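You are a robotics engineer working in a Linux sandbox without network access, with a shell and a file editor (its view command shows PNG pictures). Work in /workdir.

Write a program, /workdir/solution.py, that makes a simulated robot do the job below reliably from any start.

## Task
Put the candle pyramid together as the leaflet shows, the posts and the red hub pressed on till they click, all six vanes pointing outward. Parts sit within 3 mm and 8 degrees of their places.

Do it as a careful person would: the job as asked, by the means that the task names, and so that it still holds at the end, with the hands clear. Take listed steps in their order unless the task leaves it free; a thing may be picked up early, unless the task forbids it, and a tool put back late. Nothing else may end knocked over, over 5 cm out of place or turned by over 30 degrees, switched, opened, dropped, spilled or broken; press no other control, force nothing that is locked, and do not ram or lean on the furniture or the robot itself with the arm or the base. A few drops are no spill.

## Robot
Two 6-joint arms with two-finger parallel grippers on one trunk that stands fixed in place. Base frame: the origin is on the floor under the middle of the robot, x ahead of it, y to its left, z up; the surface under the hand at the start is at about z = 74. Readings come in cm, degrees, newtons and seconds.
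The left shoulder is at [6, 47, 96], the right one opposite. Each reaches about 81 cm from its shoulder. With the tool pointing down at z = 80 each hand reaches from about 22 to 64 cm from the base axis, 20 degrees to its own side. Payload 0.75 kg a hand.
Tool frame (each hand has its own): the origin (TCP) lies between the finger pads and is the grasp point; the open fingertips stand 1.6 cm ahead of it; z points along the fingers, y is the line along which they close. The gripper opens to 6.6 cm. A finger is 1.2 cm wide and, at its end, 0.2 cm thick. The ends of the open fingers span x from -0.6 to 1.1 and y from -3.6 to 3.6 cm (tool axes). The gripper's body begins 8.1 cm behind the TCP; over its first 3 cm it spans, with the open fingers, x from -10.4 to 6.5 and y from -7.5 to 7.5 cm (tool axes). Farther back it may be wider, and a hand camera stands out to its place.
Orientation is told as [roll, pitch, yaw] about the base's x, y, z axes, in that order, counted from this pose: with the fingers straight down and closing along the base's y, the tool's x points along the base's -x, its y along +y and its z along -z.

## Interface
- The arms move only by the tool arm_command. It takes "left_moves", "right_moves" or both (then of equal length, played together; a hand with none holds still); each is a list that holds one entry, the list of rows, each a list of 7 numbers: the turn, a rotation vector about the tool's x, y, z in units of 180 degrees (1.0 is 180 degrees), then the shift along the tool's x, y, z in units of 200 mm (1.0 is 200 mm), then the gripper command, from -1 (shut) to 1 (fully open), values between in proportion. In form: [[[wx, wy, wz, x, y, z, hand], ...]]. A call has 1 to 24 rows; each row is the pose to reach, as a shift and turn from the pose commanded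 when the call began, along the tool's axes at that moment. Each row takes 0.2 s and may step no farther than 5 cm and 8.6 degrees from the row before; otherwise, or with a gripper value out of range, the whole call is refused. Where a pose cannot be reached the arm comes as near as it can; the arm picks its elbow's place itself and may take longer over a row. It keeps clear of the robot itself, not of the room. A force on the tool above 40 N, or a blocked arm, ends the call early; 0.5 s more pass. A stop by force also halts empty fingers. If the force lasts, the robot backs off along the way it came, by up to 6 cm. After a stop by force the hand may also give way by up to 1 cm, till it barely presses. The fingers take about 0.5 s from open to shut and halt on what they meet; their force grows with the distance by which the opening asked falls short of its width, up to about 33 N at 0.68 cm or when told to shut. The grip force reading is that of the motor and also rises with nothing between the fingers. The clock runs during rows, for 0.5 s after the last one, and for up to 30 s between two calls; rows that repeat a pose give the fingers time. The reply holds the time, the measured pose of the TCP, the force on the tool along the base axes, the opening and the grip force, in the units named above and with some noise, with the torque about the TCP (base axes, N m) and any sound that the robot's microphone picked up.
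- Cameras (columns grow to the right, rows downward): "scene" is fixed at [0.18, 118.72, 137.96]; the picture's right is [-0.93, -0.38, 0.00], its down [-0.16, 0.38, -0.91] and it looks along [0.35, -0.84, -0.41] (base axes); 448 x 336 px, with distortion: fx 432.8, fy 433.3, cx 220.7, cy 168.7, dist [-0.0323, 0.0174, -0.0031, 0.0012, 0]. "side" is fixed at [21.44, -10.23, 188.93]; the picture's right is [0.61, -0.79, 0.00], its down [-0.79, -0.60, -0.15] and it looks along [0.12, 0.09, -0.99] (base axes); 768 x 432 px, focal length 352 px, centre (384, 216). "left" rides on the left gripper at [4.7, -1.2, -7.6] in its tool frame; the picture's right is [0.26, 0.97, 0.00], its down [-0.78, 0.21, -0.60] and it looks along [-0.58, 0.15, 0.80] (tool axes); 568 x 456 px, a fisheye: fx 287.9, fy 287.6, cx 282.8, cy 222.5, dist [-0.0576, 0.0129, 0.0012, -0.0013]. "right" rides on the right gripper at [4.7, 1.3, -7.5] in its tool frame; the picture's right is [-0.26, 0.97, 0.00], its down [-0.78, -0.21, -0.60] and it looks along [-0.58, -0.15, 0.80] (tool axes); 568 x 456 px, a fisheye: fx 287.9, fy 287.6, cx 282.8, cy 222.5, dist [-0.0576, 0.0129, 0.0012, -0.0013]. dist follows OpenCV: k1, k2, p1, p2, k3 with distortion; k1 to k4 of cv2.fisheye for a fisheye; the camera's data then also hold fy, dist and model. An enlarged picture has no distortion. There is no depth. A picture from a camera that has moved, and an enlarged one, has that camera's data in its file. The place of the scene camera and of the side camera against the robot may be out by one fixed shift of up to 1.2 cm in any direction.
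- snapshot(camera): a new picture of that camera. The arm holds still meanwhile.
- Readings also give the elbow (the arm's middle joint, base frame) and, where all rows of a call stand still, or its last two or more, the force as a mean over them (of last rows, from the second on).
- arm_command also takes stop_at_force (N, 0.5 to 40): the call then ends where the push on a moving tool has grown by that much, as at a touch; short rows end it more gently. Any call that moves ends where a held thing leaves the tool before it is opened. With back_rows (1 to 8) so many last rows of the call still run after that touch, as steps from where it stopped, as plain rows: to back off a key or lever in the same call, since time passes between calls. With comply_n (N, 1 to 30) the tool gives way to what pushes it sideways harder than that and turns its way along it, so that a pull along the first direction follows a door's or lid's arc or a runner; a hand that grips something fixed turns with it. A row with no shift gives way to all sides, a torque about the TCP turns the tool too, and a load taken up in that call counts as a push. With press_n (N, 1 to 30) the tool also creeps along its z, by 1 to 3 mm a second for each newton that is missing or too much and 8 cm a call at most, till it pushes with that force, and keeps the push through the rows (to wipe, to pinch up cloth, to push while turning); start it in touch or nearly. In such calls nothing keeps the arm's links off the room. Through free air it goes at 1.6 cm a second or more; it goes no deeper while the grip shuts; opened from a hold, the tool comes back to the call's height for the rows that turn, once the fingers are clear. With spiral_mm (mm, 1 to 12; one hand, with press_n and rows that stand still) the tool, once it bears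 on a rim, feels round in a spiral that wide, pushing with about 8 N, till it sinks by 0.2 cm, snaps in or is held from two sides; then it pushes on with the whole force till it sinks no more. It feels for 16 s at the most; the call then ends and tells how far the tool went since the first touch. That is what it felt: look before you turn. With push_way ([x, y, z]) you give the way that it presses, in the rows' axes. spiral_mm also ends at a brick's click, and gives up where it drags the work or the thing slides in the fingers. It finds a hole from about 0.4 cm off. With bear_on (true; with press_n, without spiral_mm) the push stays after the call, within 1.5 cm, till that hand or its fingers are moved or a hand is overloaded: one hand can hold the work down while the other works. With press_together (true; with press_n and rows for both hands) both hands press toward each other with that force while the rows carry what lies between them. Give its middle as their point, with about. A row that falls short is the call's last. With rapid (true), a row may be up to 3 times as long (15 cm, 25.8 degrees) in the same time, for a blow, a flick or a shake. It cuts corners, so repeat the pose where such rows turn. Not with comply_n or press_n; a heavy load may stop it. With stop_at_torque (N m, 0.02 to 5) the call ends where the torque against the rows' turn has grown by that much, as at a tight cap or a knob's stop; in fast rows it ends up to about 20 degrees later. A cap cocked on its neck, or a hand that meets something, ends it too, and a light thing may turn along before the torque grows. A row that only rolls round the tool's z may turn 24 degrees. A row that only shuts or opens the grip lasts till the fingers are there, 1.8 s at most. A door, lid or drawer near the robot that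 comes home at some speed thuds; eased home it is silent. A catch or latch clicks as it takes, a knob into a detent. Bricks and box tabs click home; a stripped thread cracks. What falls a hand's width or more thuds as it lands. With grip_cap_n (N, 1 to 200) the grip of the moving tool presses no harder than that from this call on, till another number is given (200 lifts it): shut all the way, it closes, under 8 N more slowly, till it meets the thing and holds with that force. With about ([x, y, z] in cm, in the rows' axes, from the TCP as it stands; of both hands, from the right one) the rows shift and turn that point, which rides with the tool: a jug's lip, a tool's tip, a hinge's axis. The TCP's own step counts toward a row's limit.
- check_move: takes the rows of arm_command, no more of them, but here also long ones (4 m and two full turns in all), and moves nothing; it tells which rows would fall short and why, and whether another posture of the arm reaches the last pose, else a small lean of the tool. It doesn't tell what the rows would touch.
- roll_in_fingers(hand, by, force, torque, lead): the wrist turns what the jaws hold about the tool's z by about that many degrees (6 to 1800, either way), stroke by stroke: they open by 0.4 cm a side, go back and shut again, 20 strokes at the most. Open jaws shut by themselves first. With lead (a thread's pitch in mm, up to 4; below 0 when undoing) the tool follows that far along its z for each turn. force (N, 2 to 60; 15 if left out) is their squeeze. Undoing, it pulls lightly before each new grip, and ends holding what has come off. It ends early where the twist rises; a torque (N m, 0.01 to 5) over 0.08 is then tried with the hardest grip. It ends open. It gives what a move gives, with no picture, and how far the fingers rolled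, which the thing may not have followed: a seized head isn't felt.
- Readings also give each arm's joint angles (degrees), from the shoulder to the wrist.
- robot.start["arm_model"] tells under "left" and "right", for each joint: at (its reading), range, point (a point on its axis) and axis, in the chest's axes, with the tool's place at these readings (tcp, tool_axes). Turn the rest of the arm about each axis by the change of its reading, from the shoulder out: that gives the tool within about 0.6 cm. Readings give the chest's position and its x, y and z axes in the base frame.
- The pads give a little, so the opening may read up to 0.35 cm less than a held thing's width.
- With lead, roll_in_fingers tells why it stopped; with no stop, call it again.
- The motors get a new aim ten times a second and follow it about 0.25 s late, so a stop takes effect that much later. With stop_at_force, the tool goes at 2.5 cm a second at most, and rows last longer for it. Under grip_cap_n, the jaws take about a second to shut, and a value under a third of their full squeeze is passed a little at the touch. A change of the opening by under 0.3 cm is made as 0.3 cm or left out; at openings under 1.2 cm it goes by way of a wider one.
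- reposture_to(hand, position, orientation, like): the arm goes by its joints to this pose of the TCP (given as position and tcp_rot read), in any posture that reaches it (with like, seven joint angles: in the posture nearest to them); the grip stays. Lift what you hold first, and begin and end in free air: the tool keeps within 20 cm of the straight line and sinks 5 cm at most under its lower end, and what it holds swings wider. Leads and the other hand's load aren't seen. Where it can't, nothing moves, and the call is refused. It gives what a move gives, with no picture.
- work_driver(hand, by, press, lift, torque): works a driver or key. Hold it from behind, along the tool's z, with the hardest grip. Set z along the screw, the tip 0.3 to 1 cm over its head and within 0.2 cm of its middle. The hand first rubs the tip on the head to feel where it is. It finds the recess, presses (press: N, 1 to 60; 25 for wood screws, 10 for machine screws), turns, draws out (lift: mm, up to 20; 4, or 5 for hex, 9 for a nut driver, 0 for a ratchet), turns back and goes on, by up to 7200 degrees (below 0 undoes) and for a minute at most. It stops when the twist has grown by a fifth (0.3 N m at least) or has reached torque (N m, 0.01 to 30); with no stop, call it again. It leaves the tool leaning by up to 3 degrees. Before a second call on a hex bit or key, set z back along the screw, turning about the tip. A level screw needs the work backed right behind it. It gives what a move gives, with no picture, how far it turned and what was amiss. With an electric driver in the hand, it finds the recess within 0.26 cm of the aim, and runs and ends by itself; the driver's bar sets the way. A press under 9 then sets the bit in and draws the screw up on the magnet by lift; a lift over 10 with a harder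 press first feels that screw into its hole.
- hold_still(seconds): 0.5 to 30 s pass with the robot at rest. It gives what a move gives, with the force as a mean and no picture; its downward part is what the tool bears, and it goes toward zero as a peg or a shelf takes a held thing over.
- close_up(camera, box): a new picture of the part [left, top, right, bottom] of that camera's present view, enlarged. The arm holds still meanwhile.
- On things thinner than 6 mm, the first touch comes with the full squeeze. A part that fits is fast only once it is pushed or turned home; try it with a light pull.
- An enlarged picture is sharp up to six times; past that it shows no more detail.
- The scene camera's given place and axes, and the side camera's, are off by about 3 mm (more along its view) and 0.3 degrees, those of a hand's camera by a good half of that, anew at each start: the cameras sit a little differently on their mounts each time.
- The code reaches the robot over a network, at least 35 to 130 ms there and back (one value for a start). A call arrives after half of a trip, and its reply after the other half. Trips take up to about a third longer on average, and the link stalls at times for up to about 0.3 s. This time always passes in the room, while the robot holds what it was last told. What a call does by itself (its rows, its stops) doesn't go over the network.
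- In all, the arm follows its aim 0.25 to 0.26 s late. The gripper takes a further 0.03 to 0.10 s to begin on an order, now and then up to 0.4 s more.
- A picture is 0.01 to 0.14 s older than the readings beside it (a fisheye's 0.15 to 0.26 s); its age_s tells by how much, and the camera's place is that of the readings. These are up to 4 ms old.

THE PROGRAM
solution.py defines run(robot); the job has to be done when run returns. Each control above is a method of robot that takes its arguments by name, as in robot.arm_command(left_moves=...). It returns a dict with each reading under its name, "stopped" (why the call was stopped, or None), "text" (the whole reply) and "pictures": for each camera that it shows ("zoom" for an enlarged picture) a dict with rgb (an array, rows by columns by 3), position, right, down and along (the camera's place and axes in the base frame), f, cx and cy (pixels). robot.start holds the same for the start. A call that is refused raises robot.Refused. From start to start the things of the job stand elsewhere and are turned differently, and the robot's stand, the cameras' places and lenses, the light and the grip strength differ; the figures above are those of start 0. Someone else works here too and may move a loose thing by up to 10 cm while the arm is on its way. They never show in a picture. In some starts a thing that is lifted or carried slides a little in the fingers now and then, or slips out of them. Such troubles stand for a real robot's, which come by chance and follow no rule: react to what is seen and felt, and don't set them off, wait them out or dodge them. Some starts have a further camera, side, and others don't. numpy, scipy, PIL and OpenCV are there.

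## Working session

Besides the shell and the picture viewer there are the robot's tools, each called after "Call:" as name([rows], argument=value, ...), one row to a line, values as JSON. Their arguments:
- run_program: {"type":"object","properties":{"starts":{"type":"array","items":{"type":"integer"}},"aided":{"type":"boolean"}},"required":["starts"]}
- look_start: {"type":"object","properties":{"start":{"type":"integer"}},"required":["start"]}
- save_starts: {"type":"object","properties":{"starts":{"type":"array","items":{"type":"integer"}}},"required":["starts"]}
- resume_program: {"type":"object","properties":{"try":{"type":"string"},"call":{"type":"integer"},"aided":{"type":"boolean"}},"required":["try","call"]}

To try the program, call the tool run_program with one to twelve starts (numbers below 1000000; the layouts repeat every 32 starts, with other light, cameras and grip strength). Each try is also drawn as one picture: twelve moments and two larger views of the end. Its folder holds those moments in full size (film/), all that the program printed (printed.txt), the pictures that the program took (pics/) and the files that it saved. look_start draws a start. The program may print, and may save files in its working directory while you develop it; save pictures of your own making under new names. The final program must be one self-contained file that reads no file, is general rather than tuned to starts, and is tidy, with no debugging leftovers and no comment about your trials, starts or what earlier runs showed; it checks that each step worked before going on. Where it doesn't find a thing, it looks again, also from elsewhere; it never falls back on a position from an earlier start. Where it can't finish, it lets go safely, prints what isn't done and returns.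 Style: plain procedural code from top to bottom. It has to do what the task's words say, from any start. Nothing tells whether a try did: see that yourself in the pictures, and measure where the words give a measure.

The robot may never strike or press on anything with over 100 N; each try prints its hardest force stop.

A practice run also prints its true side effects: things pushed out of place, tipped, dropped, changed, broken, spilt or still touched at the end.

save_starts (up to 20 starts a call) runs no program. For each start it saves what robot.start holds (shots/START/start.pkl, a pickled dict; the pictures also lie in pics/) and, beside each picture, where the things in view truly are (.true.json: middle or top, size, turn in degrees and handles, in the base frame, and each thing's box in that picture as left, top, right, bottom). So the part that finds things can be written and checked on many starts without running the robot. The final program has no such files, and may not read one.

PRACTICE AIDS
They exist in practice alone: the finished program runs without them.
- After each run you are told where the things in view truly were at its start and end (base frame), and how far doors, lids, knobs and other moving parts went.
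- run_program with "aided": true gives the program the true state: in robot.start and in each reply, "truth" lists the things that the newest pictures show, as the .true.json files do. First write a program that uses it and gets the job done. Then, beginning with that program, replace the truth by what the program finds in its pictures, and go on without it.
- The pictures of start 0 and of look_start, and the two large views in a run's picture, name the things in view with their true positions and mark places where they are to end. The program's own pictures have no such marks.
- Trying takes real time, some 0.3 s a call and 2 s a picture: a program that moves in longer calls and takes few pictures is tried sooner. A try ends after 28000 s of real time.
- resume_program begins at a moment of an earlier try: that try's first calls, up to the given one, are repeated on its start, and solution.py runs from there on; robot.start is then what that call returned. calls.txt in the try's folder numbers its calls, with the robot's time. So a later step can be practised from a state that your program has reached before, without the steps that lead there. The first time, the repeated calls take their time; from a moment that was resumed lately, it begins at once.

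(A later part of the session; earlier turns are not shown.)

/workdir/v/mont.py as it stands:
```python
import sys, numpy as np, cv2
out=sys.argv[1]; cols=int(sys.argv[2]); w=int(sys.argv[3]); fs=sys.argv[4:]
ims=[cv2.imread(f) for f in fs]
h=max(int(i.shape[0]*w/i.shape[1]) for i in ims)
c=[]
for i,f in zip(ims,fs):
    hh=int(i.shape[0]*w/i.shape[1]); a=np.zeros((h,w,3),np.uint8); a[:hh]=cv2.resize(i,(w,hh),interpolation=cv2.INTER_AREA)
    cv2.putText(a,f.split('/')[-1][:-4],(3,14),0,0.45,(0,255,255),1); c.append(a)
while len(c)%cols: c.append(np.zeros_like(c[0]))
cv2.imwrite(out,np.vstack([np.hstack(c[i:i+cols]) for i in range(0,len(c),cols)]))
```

Call:
resume_program(try="027_start0", call=285)

```text
start 0: the program ran to its end; ended at 848 s after 275 calls; force stops 0; side effects: none; picture: runs/028_start0/film.png
truly, at the start (base frame, cm): pyramid base middle [46.3, 4.2, 75.9], turned -7.0 degrees; turntable middle [55.0, 23.2, 84.2], turned -90.0 degrees; fir tree middle [29.5, 32.2, 77.4], turned 118.0 degrees; candle middle [33.5, -26.3, 77.7], turned -90.0 degrees; fir tree middle [40.9, 40.5, 77.4], turned -98.0 degrees; candle middle [33.5, -31.8, 77.7], turned -90.0 degrees; fir tree middle [40.3, 27.7, 77.4], turned 133.0 degrees; candle middle [33.5, -37.3, 77.7], turned -90.0 degrees; three-armed crown middle [55.0, 39.9, 75.3], turned -38.0 degrees; vane middle [49.1, -29.4, 75.4], turned -108.0 degrees; vane middle [44.6, -16.3, 75.1], turned 153.0 degrees; vane middle [49.0, -40.6, 75.1], turned -92.0 degrees; vane middle [37.3, -45.5, 75.1], turned -57.0 degrees; vane middle [65.6, -26.7, 75.1], turned -35.0 degrees; vane middle [69.6, -38.9, 75.1], turned -92.0 degrees; post middle [36.0, 41.7, 82.4], turned -90.0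 degrees
truly, at the end (base frame, cm): pyramid base middle [46.8, 3.8, 75.9], turned -9.0 degrees; turntable middle [46.9, 3.8, 85.2], turned -137.0 degrees; fir tree middle [46.2, 7.0, 80.8], turned 0.0 degrees; candle middle [33.5, -26.3, 77.7], turned -90.0 degrees; fir tree middle [48.7, 47.5, 75.2], turned -32.0 degrees; candle middle [33.5, -31.8, 77.7], turned -90.0 degrees; fir tree middle [44.5, 1.6, 80.8], turned 18.0 degrees; candle middle [33.5, -37.3, 77.7], turned -90.0 degrees; three-armed crown middle [45.8, 2.5, 91.2], turned -129.0 degrees; vane middle [49.1, -29.4, 75.4], turned -108.0 degrees; vane middle [43.3, -2.4, 95.9], turned -120.0 degrees; vane middle [50.4, 10.0, 95.9], turned 60.0 degrees; vane middle [43.3, 10.0, 95.9], turned 120.0 degrees; vane middle [39.7, 3.8, 95.9], turned -180.0 degrees; vane middle [50.5, -2.4, 95.9], turned -60.0 degrees; post middle [53.9, 2.7, 83.3], turned -127.0 degrees
444 turn [-0.3 -0.5 -0.5] shift [ 0.01  0.06 -0.07] 0.0s
[467 706s] pick vane True cost 5.8 last 1.1 pick right tilt 45 w0.2 at [ 62. -25.] open [2.42, 0.09] (20s)
[468 706s]   d45 fit vane r 0.71 n163 turn [-0.4  0.2  1. ] shift [-0.12 -0.15  0.07] 0.0s
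[473 718s]   d46 fit vane l 0.52 n138 turn [-0.5  1.4  1.1] shift [ 0.02 -0.07  0.05] 0.1s
[475 720s]   d47 fit vane l 0.51 n271 turn [-1.6 -0.3  0.6] shift [ 0.   -0.04 -0.04] 0.0s
[479 727s] hand_over vane True cost 4.4 last 1.3 pass open [1.08, 1.67] (39s)
[480 727s]   d48 fit vane l 0.57 n122 turn [1.7 0.4 0.1] shift [-0.04 -0.04 -0.03] 0.0s
[486 738s]   d50 seat vane 0.49/395 [-18.  -9. 345.] [-0.1  0.  -0.1]
[489 741s]   d52 seat vane 0.49/341 [ -9.  -8. 194.] [-0.5 -0.1 -0.1]
[495 748s]   d53 amiss vane 0.52/334 0.74/103 [-4.  1. 69.] [-0.4  0.2  0.4]
[501 756s]   d54 amiss vane 0.43/421 0.70/177 [  3. -30.  24.] [-0.4 -2.2 -1.8]
[501 756s] place vane True cost 0.7 last 0.7 place tilt 31 open [2.48, 6.54] (66s)
[501 756s] saved vane2
[503 762s]   d55 fit vane r 0.80 n201 turn [1.5 3.3 0.3] shift [0.1  0.12 0.07] 0.0s
[505 763s]   d56 fit vane r 0.84 n391 turn [ 0.7  1.4 -0.3] shift [-0.   -0.03 -0.14] 0.0s
[511 773s] pick vane True cost 9.1 last 1.0 pick right tilt 15 w3.8 at [ 48. -17.] open [2.48, 1.92] (26s)
[512 773s]   d57 fit vane r 0.58 n145 turn [ 2.9 13.   0.4] shift [0.31 0.34 0.01] 0.1s
[516 786s]   d58 fit vane l 0.71 n196 turn [-5.3 -3.1 -1.7] shift [-0.29 -0.    0.33] 0.1s
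[518 788s]   d59 fit vane l 0.84 n238 turn [-2.7 -1.6  0.1] shift [-0.12  0.08 -0.06] 0.1s
[522 796s] hand_over vane True cost 8.8 last 1.0 pass open [0.09, 3.29] (40s)
[523 796s]   d60 fit vane l 0.86 n51 turn [ 1.5  2.4 -0.3] shift [-0.14 -0.05 -0.06] 0.1s
[530 807s]   d61 fit vane r 0.53 n143 turn [-0.4  0.5  1.2] shift [ 0.02  0.29 -0.13] 0.1s
[532 809s]   d62 fit vane r 0.56 n282 turn [-0.3 -0.3 -0.5] shift [ 0.06  0.04 -0.04] 0.1s
[536 817s] hand_over vane True cost 4.3 last 1.0 pass open [1.67, 1.08] (36s)
[537 817s]   d63 fit vane r 0.57 n142 turn [ 0.6  0.2 -1. ] shift [-0.02  0.07 -0.14] 0.1s
[545 829s]   d65 seat vane 0.50/414 [-31.   8. 296.] [-0.4  1.3  0.2]
[548 832s]   d67 seat vane 0.49/389 [ -5.  -4. 180.] [-0.4 -0.  -0. ]
[554 839s]   d68 amiss vane 0.47/379 0.76/102 [12. -3. 61.] [-0.6 -0.9  0.4]
[560 848s]   d69 amiss vane 0.49/443 0.77/188 [ 2.  1. 12.] [ 1.2 -0.5  0.3]
[560 848s] place vane True cost 0.7 last 0.7 place tilt 29 open [6.6, 2.48] (68s)
[560 848s] saved vane1
[560 848s] FAILED vane
```

```bash
cd /workdir && grep -v " fit " runs/028_start0/printed.txt | head -34 | cut -c1-150; python3 v/mont.py v/a.png 3 560 runs/028_start0/d0{53,54,56,57,68,69}*.jpg
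```

```text
[297 428s] pick vane True cost 4.9 last 0.7 pick right tilt 48 w0.2 at [ 35. -42.] open [3.44, 0.09] (26s)
[315 461s] hand_over vane True cost 3.6 last 0.7 pass open [1.08, 1.67] (61s)
[323 478s]   d8 seat vane 0.75/315 [ -4.  -6. 344.] [-0.8 -0.1 -0.8]
[326 480s]   d10 seat vane 0.76/315 [  3.  -8. 229.] [-0.5 -0.1 -0.2]
[331 486s]   d11 amiss vane 0.75/291 0.62/90 [-3. 15. 44.] [-0.3  0.1 -0.1]
[337 494s]   d12 amiss vane 0.63/447 0.79/185 [ 4. 12.  6.] [-1.5 -1.4 -1.5]
[337 494s] place vane True cost 0.4 last 0.4 place tilt 16 open [2.48, 6.6] (60s)
[337 494s] saved vane5
[348 514s] pick vane True cost 5.4 last 1.6 pick right tilt 45 w0.2 at [ 49. -37.] open [2.48, 0.09] (27s)
[365 542s] hand_over vane True cost 4.0 last 1.1 pass open [1.08, 1.67] (50s)
[372 554s]   d20 seat vane 0.58/390 [-43. -39. 343.] [-0.3  0.2 -0.3]
[375 557s]   d22 seat vane 0.56/390 [ 14.  28. 191.] [ 0.4 -0.2  0.5]
[384 567s]   d23 amiss vane 0.57/373 0.48/62 [ 17.   3. 123.] [-0.4  0.8  1.2]
[387 569s]   d25 seat vane 0.57/389 [ 10.   9. 218.] [-0.2  0.5 -0.1]
[395 578s]   d26 amiss vane 0.57/372 0.45/41 [ 3.  6. 66.] [-0.5  1.4  0.6]
[401 586s]   d27 amiss vane 0.53/479 0.72/173 [12. 15.  5.] [-1.9  0.3 -0.3]
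[401 586s] place vane True cost 1.0 last 1.0 place tilt 29 open [2.48, 6.54] (91s)
[401 586s] saved vane4
[410 603s] pick vane True cost 6.1 last 1.6 pick right tilt 25 w0.8 at [ 69. -35.] open [2.48, 0.09] (24s)
[423 627s] hand_over vane True cost 4.5 last 1.6 pass open [1.08, 1.67] (41s)
[428 639s]   d35 seat vane 0.58/455 [-19. -29. 345.] [0.6 0.2 0.8]
[431 642s]   d37 seat vane 0.61/432 [  2.   7. 194.] [0.6 0.1 0.3]
[440 652s]   d38 amiss vane 0.62/262 0.64/110 [ -3. -13.  27.] [ 0.2 -0.6 -2.1]
[446 661s]   d39 amiss vane 0.48/425 0.48/146 [ 2.  4. 12.] [ 2.3  1.3 -0.9]
[446 661s] place vane True cost 1.4 last 1.4 place tilt 30 open [2.48, 6.57] (70s)
[446 661s] saved vane3
[460 692s] swing hub -30 True (52s)
[467 706s] pick vane True cost 5.8 last 1.1 pick right tilt 45 w0.2 at [ 62. -25.] open [2.42, 0.09] (20s)
[479 727s] hand_over vane True cost 4.4 last 1.3 pass open [1.08, 1.67] (39s)
[486 738s]   d50 seat vane 0.49/395 [-18.  -9. 345.] [-0.1  0.  -0.1]
[489 741s]   d52 seat vane 0.49/341 [ -9.  -8. 194.] [-0.5 -0.1 -0.1]
[495 748s]   d53 amiss vane 0.52/334 0.74/103 [-4.  1. 69.] [-0.4  0.2  0.4]
[501 756s]   d54 amiss vane 0.43/421 0.70/177 [  3. -30.  24.] [-0.4 -2.2 -1.8]
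[501 756s] place vane True cost 0.7 last 0.7 place tilt 31 open [2.48, 6.54] (66s)
```

View /workdir/v/a.png

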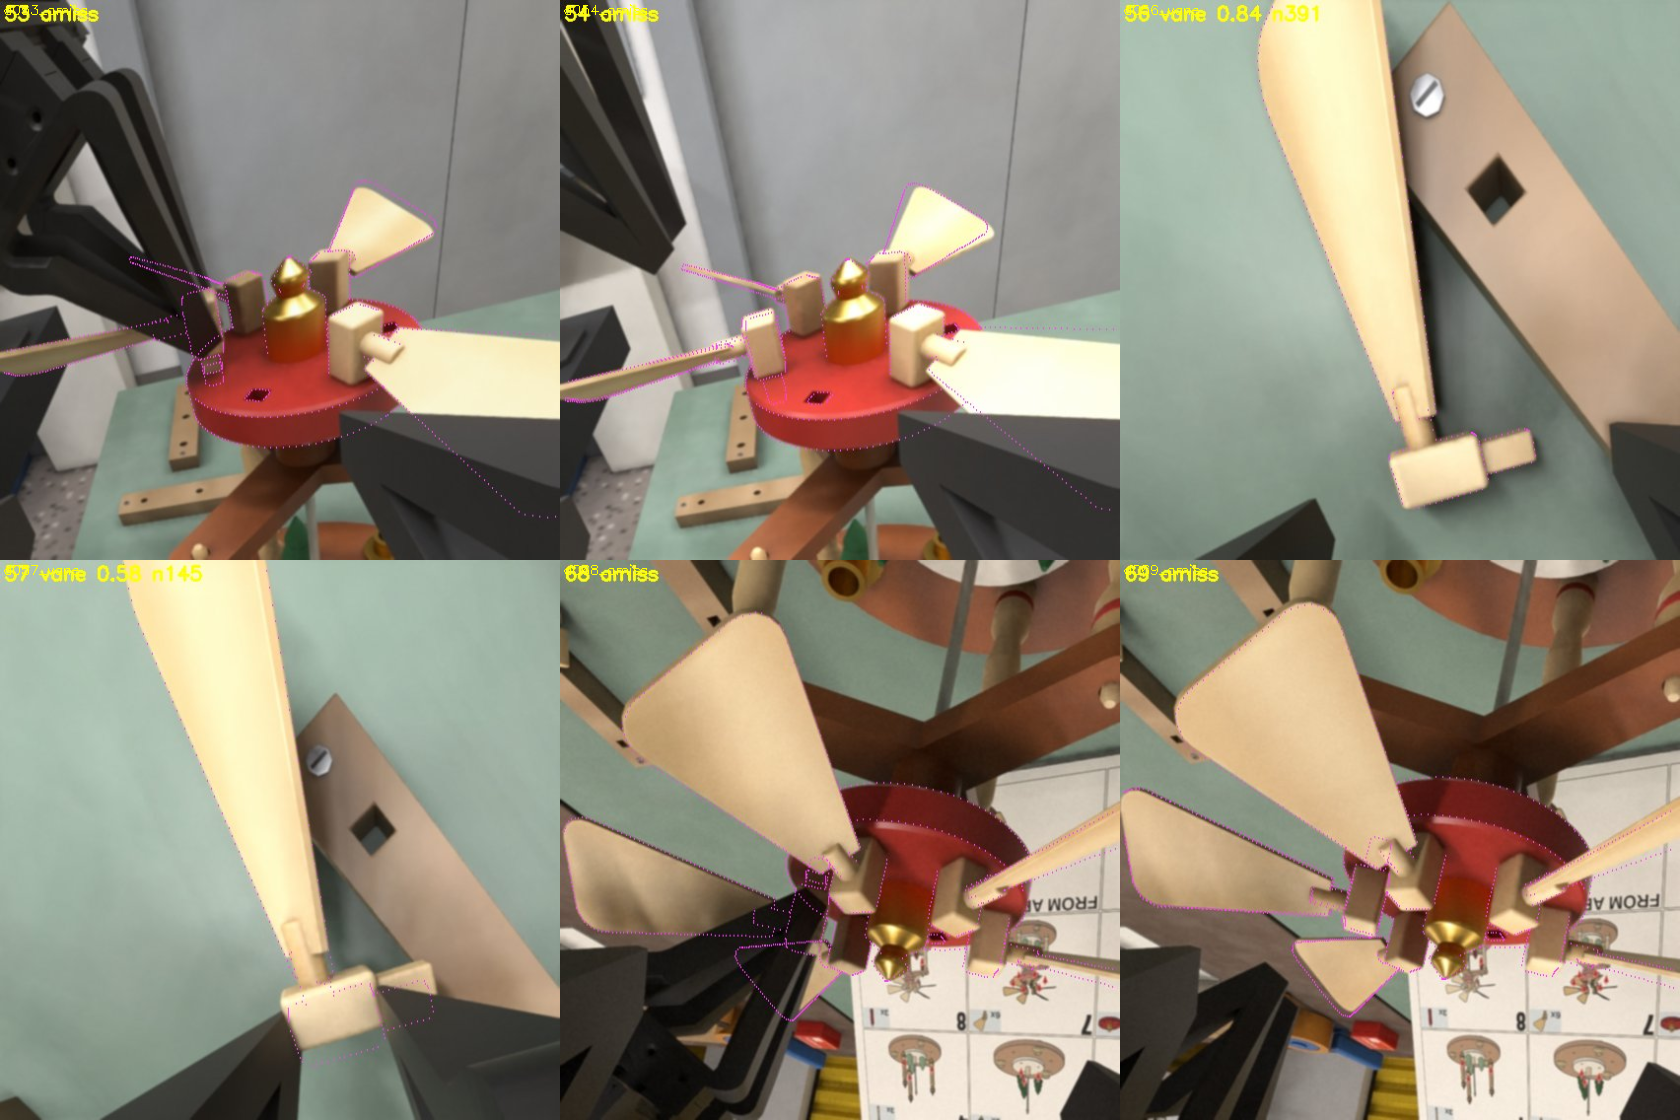

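```bash
cd /workdir; wc -l src/*.py v/dev.py; cat src/a_geom.py src/a2_paint.py src/b_shape.py
```

```text
   29 src/a2_paint.py
  150 src/a_geom.py
  148 src/b_shape.py
  168 src/c_fit.py
  122 src/d_parts.py
  254 src/e_move.py
   45 src/f_calib.py
  149 src/g_room.py
  116 src/h2_ways.py
  112 src/h_plan.py
  108 src/i_see.py
   83 src/j_act.py
  105 src/k_do.py
  216 src/l_place.py
   53 src/m_job.py
   82 v/dev.py
 1940 total
"""Puts the candle pyramid together in the order of its leaflet.

Lengths are in cm, angles in degrees, poses are 4 x 4 matrices.
"""
from functools import lru_cache

import cv2
import numpy as np
from scipy.linalg import block_diag
from scipy.sparse.csgraph import dijkstra
from scipy.spatial import ConvexHull, cKDTree
from scipy.spatial.transform import Rotation


class Record:
    """A bundle of named values."""

    def __init__(self, **values):
        self.__dict__.update(values)


# ---------------------------------------------------------------- geometry

EX, EY, EZ = np.eye(3)
ORIGIN = np.zeros(3)
inv = np.linalg.inv
norm = np.linalg.norm


def unit(v):
    v = np.asarray(v, float)
    return v / np.maximum(norm(v, axis=-1, keepdims=True), 1e-12)


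def turn(vector):
    """Rotation matrix of a rotation vector."""
    return cv2.Rodrigues(np.radians(np.asarray(vector, float)))[0]


def turn_of(R):
    return Rotation.from_matrix(R[:3, :3]).as_rotvec(degrees=True)


def frame(p=ORIGIN, R=np.eye(3)):
    T = np.eye(4)
    T[:3, :3], T[:3, 3] = R, p
    return T


def spin(vector):
    return frame(R=turn(vector))


def apply(T, points):
    return np.asarray(points, float) @ T[:3, :3].T + T[:3, 3]


def shifted(T, shift):
    return frame(T[:3, 3] + shift, T[:3, :3])


def nudged(T, twist, pivot):
    """T turned by twist[:3] about the pivot and shifted by twist[3:]."""
    R = turn(twist[:3])
    return frame(R @ (T[:3, 3] - pivot) + pivot + twist[3:], R @ T[:3, :3])


def between(A, B, share):
    R = turn(share * turn_of(B[:3, :3] @ A[:3, :3].T)) @ A[:3, :3]
    return frame(A[:3, 3] + share * (B[:3, 3] - A[:3, 3]), R)


def angle(a, b):
    return np.degrees(np.arccos(np.clip(unit(a) @ unit(b), -1, 1)))


def align(a, b):
    """The smallest turn that takes direction a to direction b."""
    axis = np.cross(a, b)
    if norm(axis) < 1e-9:
        axis = np.cross(a, EX if abs(unit(a)[0]) < 0.9 else EY)
    return turn(unit(axis) * angle(a, b))


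def polar(radius, bearing, z=0.0):
    return np.array([radius * np.cos(np.radians(bearing)), radius * np.sin(np.radians(bearing)), z])


def bearing_of(v):
    return np.degrees(np.arctan2(v[1], v[0]))


def wrap(a, period=360.0):
    return (a + period / 2) % period - period / 2


# -------------------------------------------------------------- kinematics

DOWN = np.diag([-1.0, 1.0, -1.0])
WRIST_TO_TOOL = np.array([[0.0, 0.0, 1.0], [0.0, 1.0, 0.0], [-1.0, 0.0, 0.0]])
UPPER_ARM, ELBOW_OFFSET, FOREARM, HAND_LENGTH = 30.0, 5.955, 30.0, 20.0
JOINT_LOW = np.array([-175.0, -104.0, 2.0, -175.0, -105.0, -175.0])
JOINT_HIGH = np.array([175.0, 70.0, 178.0, 175.0, 126.0, 175.0])


def tool_turn(tilt, heading, roll=0.0):
    """Tool axes with the fingers leaning from straight down toward the heading."""
    return turn(heading * EZ) @ turn(-tilt * EY) @ DOWN @ turn(roll * EZ)


def links(shoulder, q):
    """Elbow, wrist, tool pose and joint axes; q counts as on the right arm."""
    R1 = turn(q[0] * EZ)
    R2 = R1 @ turn(q[1] * EY)
    R3 = R2 @ turn((q[2] - 90) * EY)
    R4 = R3 @ turn(q[3] * EX)
    R5 = R4 @ turn(q[4] * EY)
    R6 = R5 @ turn(q[5] * EX) @ WRIST_TO_TOOL
    elbow = shoulder + R2 @ [ELBOW_OFFSET, 0.0, UPPER_ARM]
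    wrist = elbow + FOREARM * R3[:, 0]
    axes = np.array([EZ, R1[:, 1], R1[:, 1], R3[:, 0], R4[:, 1], R5[:, 0]])
    return elbow, wrist, frame(wrist + HAND_LENGTH * R6[:, 2], R6), axes


def postures(shoulder, T):
    """The joint angles, elbow up, that reach the poses T with either bend of the wrist; else nan."""
    w = T[..., :3, 3] - HAND_LENGTH * T[..., :3, 2] - shoulder
    upper, reach = np.hypot(UPPER_ARM, ELBOW_OFFSET), norm(w, axis=-1)
    reach = np.where((reach > 12) & (reach < upper + FOREARM - 0.01), reach, np.nan)
    swing, rise = np.arctan2(w[..., 1], w[..., 0]), np.arcsin(w[..., 2] / reach)
    lift = np.pi / 2 - rise - np.arctan2(ELBOW_OFFSET, UPPER_ARM)
    lift -= np.arccos((upper ** 2 + reach ** 2 - FOREARM ** 2) / (2 * upper * reach))
    dip = np.arccos((FOREARM ** 2 + reach ** 2 - upper ** 2) / (2 * FOREARM * reach)) - rise
    along = np.stack([np.cos(dip) * np.cos(swing), np.cos(dip) * np.sin(swing), -np.sin(dip)], -1)
    across = np.stack([-np.sin(swing), np.cos(swing), 0 * swing], -1)
    M = np.stack([along, across, np.cross(along, across)], -2) @ T[..., :3, :3] @ WRIST_TO_TOOL.T
    q = np.degrees(np.stack([swing, lift, dip + np.pi / 2 - lift, np.arctan2(M[..., 1, 0], -M[..., 2, 0]),
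                             np.arccos(np.clip(M[..., 0, 0], -1, 1)), np.arctan2(M[..., 0, 1], M[..., 0, 2])], -1))
    both = np.stack([q, wrap(q * [1, 1, 1, 1, -1, 1] + [0, 0, 0, 180, 0, 180])], -2)
    return np.where(np.all((both > JOINT_LOW) & (both < JOINT_HIGH), -1, keepdims=True), both, np.nan)


def easiest_postures(shoulder, T):
    """For each pose the posture that is farthest from stretch, limits and a straight wrist, and its strain."""
    q = postures(shoulder, T)
    room, bend = np.minimum(q - JOINT_LOW, JOINT_HIGH - q).min(-1), abs(q[..., 4])
    strain = (np.maximum(60 - q[..., 2], 0) / 22) ** 2 + (np.maximum(30 - bend, 0) / 13) ** 2
    strain += (np.maximum(20 - room, 0) / 10) ** 2 + (q[..., 3] / 120) ** 2 + (q[..., 5] / 220) ** 2
    strain = np.where((q[..., 2] > 21) & (bend > 11) & (room > 6), strain, np.inf)
    return np.where(strain[..., :1] <= strain[..., 1:], q[..., 0, :], q[..., 1, :]), strain.min(-1)


# ------------------------------------------------------------------ paints
# Ranges of log(red / green), log(blue / green) and brightness.

PAINT_RANGES = {
    "wood": ((0.06, 0.30), (-0.75, -0.22), (35, 999)),
    "brown": ((0.22, 0.85), (-0.75, -0.08), (15, 999)),
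    "brass": ((-0.03, 0.65), (-3.0, -0.33), (25, 999)),
    "red": ((0.62, 3.0), (-0.45, 0.25), (15, 999)),
    "green": ((-2.0, -0.42), (-1.2, -0.28), (10, 999)),
    "white": ((-0.04, 0.13), (-0.2, 0.06), (70, 999)),
    "steel": ((-0.12, 0.15), (-0.2, 0.15), (25, 999)),
    "black": ((-0.15, 0.15), (-0.2, 0.15), (-99, 85)),
    "hole": ((-9, 9), (-9, 9), (-99, 60)),
}
PAINTS = list(PAINT_RANGES)
PAINT_TABLE = np.array(list(PAINT_RANGES.values()), np.float32)


def tones(rgb):
    logs = np.log(rgb + np.float32(4))
    return np.stack([logs[..., 0] - logs[..., 1], logs[..., 2] - logs[..., 1], rgb.max(-1)], -1)


def likeness(tone, ranges):
    """How well the tones fit the ranges, from 0 to 1."""
    inside = np.minimum(tone - ranges[..., 0], ranges[..., 1] - tone) / np.float32([0.08, 0.1, 30]) + 0.5
    return np.clip(inside.min(-1), 0, 1)


# ------------------------------------------------------------------ shapes
# A shape holds sample points on its edges, on the flanks of its turned pieces (whose outline
# depends on the eye), and convex pieces that hide what lies behind them.

SPACING = 0.22
SIDES = 12


def piece(corners):
    """The planes of a convex piece, filled up to a fixed number."""
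    planes = np.unique(ConvexHull(corners).equations.round(4), axis=0)
    return np.vstack([planes, np.tile(planes[0], (SIDES + 4 - len(planes), 1))])


def edge_rows(points, tangents, first, second, paint, sharp):
    """Rows of point, tangent, the normals of both faces, paint and whether it shows as a crease."""
    columns = [np.broadcast_to(a, points.shape) for a in (points, tangents, first, second)]
    return np.hstack(columns + [np.tile([PAINTS.index(paint), sharp], (len(points), 1))])


def circle(radius, z, first, second, paint, sharp, spacing=SPACING):
    """A circular edge; the normals are given by their radial and axial parts."""
    count = int(np.clip(6.3 * round(radius, 1) / spacing, 16, 150))
    a = (np.arange(count) + 0.5) * 2 * np.pi / count
    out = np.stack([np.cos(a), np.sin(a), 0 * a], 1)
    normals = [out * n[0] + EZ * n[1] for n in (first, second)]
    return edge_rows(out * radius + EZ * z, np.cross(EZ, out), *normals, paint, sharp)


def shape(edges=(), flanks=(), pieces=(), corners=()):
    return Record(edges=np.vstack([np.zeros((0, 14)), *edges]), flanks=np.vstack([np.zeros((0, 9)), *flanks]),
                  pieces=np.array(pieces).reshape(-1, SIDES + 4, 4), corners=list(corners))


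def turned(profile, paint, creases=()):
    """A body turned about z; the profile lists (radius, z) from the bottom up."""
    profile = np.array(profile, float)
    steps = np.diff(profile, axis=0)
    normals = unit(np.stack([steps[:, 1], -steps[:, 0]], 1))
    edges, flanks, corners = [], [], []
    for k, (radius, z) in enumerate(profile):
        if 0 < k < len(steps) and radius > 0.03 and np.linalg.det(steps[k - 1:k + 1]) > 0:
            edges.append(circle(radius, z, normals[k - 1], normals[k], paint, k in creases))
    for (r0, z0), (r1, z1) in zip(profile, profile[1:]):
        if z1 - z0 > 0.01:
            count = max(1, round(np.hypot(r1 - r0, z1 - z0) / SPACING))
            for s in (np.arange(count) + 0.5) / count:
                flanks.append([0, 0, z0 + s * (z1 - z0), 0, 0, 1, r0 + s * (r1 - r0), (r1 - r0) / (z1 - z0),
                               PAINTS.index(paint)])
            corners.append(np.array([polar(max(r, 0.02), a, z) for r, z in ((r0, z0), (r1, z1))
                                     for a in np.arange(SIDES) * 360 / SIDES]))
    return shape(edges, flanks, [piece(c) for c in corners], corners)


def line(a, b, first, second, paint, sharp, inset=0.0):
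    count = max(1, round(norm(b - a) / SPACING * 1.5))
    s = inset + (np.arange(count) + 0.5) / count * (norm(b - a) - 2 * inset)
    return edge_rows(a + s[:, None] * unit(b - a), unit(b - a), first, second, paint, sharp)


def block(corners, paint, inset=0.0):
    """The convex body of the corners."""
    corners = np.array(corners, float)
    hull, edges = ConvexHull(corners), []
    for k, (face, neighbours) in enumerate(zip(hull.simplices, hull.neighbors)):
        for other in neighbours[neighbours > k]:
            if angle(hull.equations[k, :3], hull.equations[other, :3]) > 3:
                a, b = corners[np.intersect1d(face, hull.simplices[other])]
                edges.append(line(a, b, hull.equations[k, :3], hull.equations[other, :3], paint, False, inset))
    return shape(edges, [], [piece(corners * 0.97 + corners.mean(0) * 0.03)], [corners])


def slab(rim, z0, z1, paint, inset=0.0):
    return block([(x, y, z) for z in (z0, z1) for x, y in rim], paint, inset)


def oblong(dx, dy):
    return [(dx / 2, -dy / 2), (dx / 2, dy / 2), (-dx / 2, dy / 2), (-dx / 2, -dy / 2)]


def round_hole(radius, z):
    return shape([circle(radius, z + 0.01, (0, 1), (1, 0), "hole", 2, 0.1)])


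def square_hole(width, z):
    rim = np.array([[x, y, z + 0.01] for x, y in oblong(width, width)])
    return shape([line(rim[k - 1], rim[k], EZ, unit(np.cross(rim[k] - rim[k - 1], EZ)), "hole", 2, 0.06)
                  for k in range(4)])


def placed(S, T):
    R = T[:3, :3]
    edges, flanks = S.edges.copy(), S.flanks.copy()
    edges[:, :12] = (edges[:, :12].reshape(-1, 3) @ R.T).reshape(-1, 12)
    flanks[:, :6] = (flanks[:, :6].reshape(-1, 3) @ R.T).reshape(-1, 6)
    edges[:, :3] += T[:3, 3]
    flanks[:, :3] += T[:3, 3]
    return Record(edges=edges, flanks=flanks, pieces=S.pieces @ inv(T), corners=[apply(T, c) for c in S.corners])


def joined(*shapes):
    return shape([s.edges for s in shapes], [s.flanks for s in shapes], np.concatenate([s.pieces for s in shapes]),
                 [c for s in shapes for c in s.corners])


def around(S, radius, count, first=0.0):
    return joined(*[placed(S, spin((first + 360 * k / count) * EZ) @ frame(radius * EX)) for k in range(count)])


def hidden(points, eye, pieces):
    """Which points have a piece between them and the eye."""
    if not len(pieces) or not len(points):
        return np.zeros(len(points), bool)
    planes = pieces.astype(np.float32)
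    at_eye = planes[..., :3] @ eye.astype(np.float32) + planes[..., 3]
    rays = (points - eye).astype(np.float32)
    slope = (rays @ planes[..., :3].reshape(-1, 3).T).reshape(len(points), *at_eye.shape)
    slope[slope == 0] = 1e-9
    t = -at_eye / slope
    enter = np.where(slope < 0, t, 0).max(2)
    leave = np.where(slope > 0, t, 1).min(2)
    return (enter < np.minimum(leave, 1 - 0.03 / norm(rays, axis=1, keepdims=True))).any(1)


def outline(S, eye):
    """The edges that may show from the eye: points, tangents, outward ways, paints, kinds.

    Kind 0 has the paint on its inner side alone, 1 is a crease, 2 the rim of a hole."""
    P, D, A, B = (S.edges[:, k:k + 3] for k in (0, 3, 6, 9))
    sight = unit(eye - P)
    a, b = (A * sight).sum(1), (B * sight).sum(1)
    rim = S.edges[:, 13] == 2
    border = (a * b < 0) & ~rim
    crease = (np.minimum(a, b) > 0.25) & (S.edges[:, 13] == 1)
    show = border | crease | (rim & (a > 0.15))
    rows = [np.hstack([P, D, np.where(rim[:, None], B, A + B), S.edges[:, 12:13],
                       (crease + 2 * rim)[:, None]])[show]]
    C, Z, radius, slope = S.flanks[:, :3], S.flanks[:, 3:6], S.flanks[:, 6:7], S.flanks[:, 7:8]
    height = ((eye - C) * Z).sum(1, keepdims=True)
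    across = eye - C - height * Z
    cos = (radius + slope * height) / np.maximum(norm(across, axis=1, keepdims=True), 1e-6)
    for sign in (1, -1):
        out = cos * unit(across) + sign * np.sqrt(np.maximum(1 - cos ** 2, 0)) * np.cross(Z, unit(across))
        rows.append(np.hstack([C + radius * out, unit(Z + slope * out), out - slope * Z, S.flanks[:, 8:],
                               0 * cos])[abs(cos[:, 0]) < 0.98])
    return np.vstack(rows)
```

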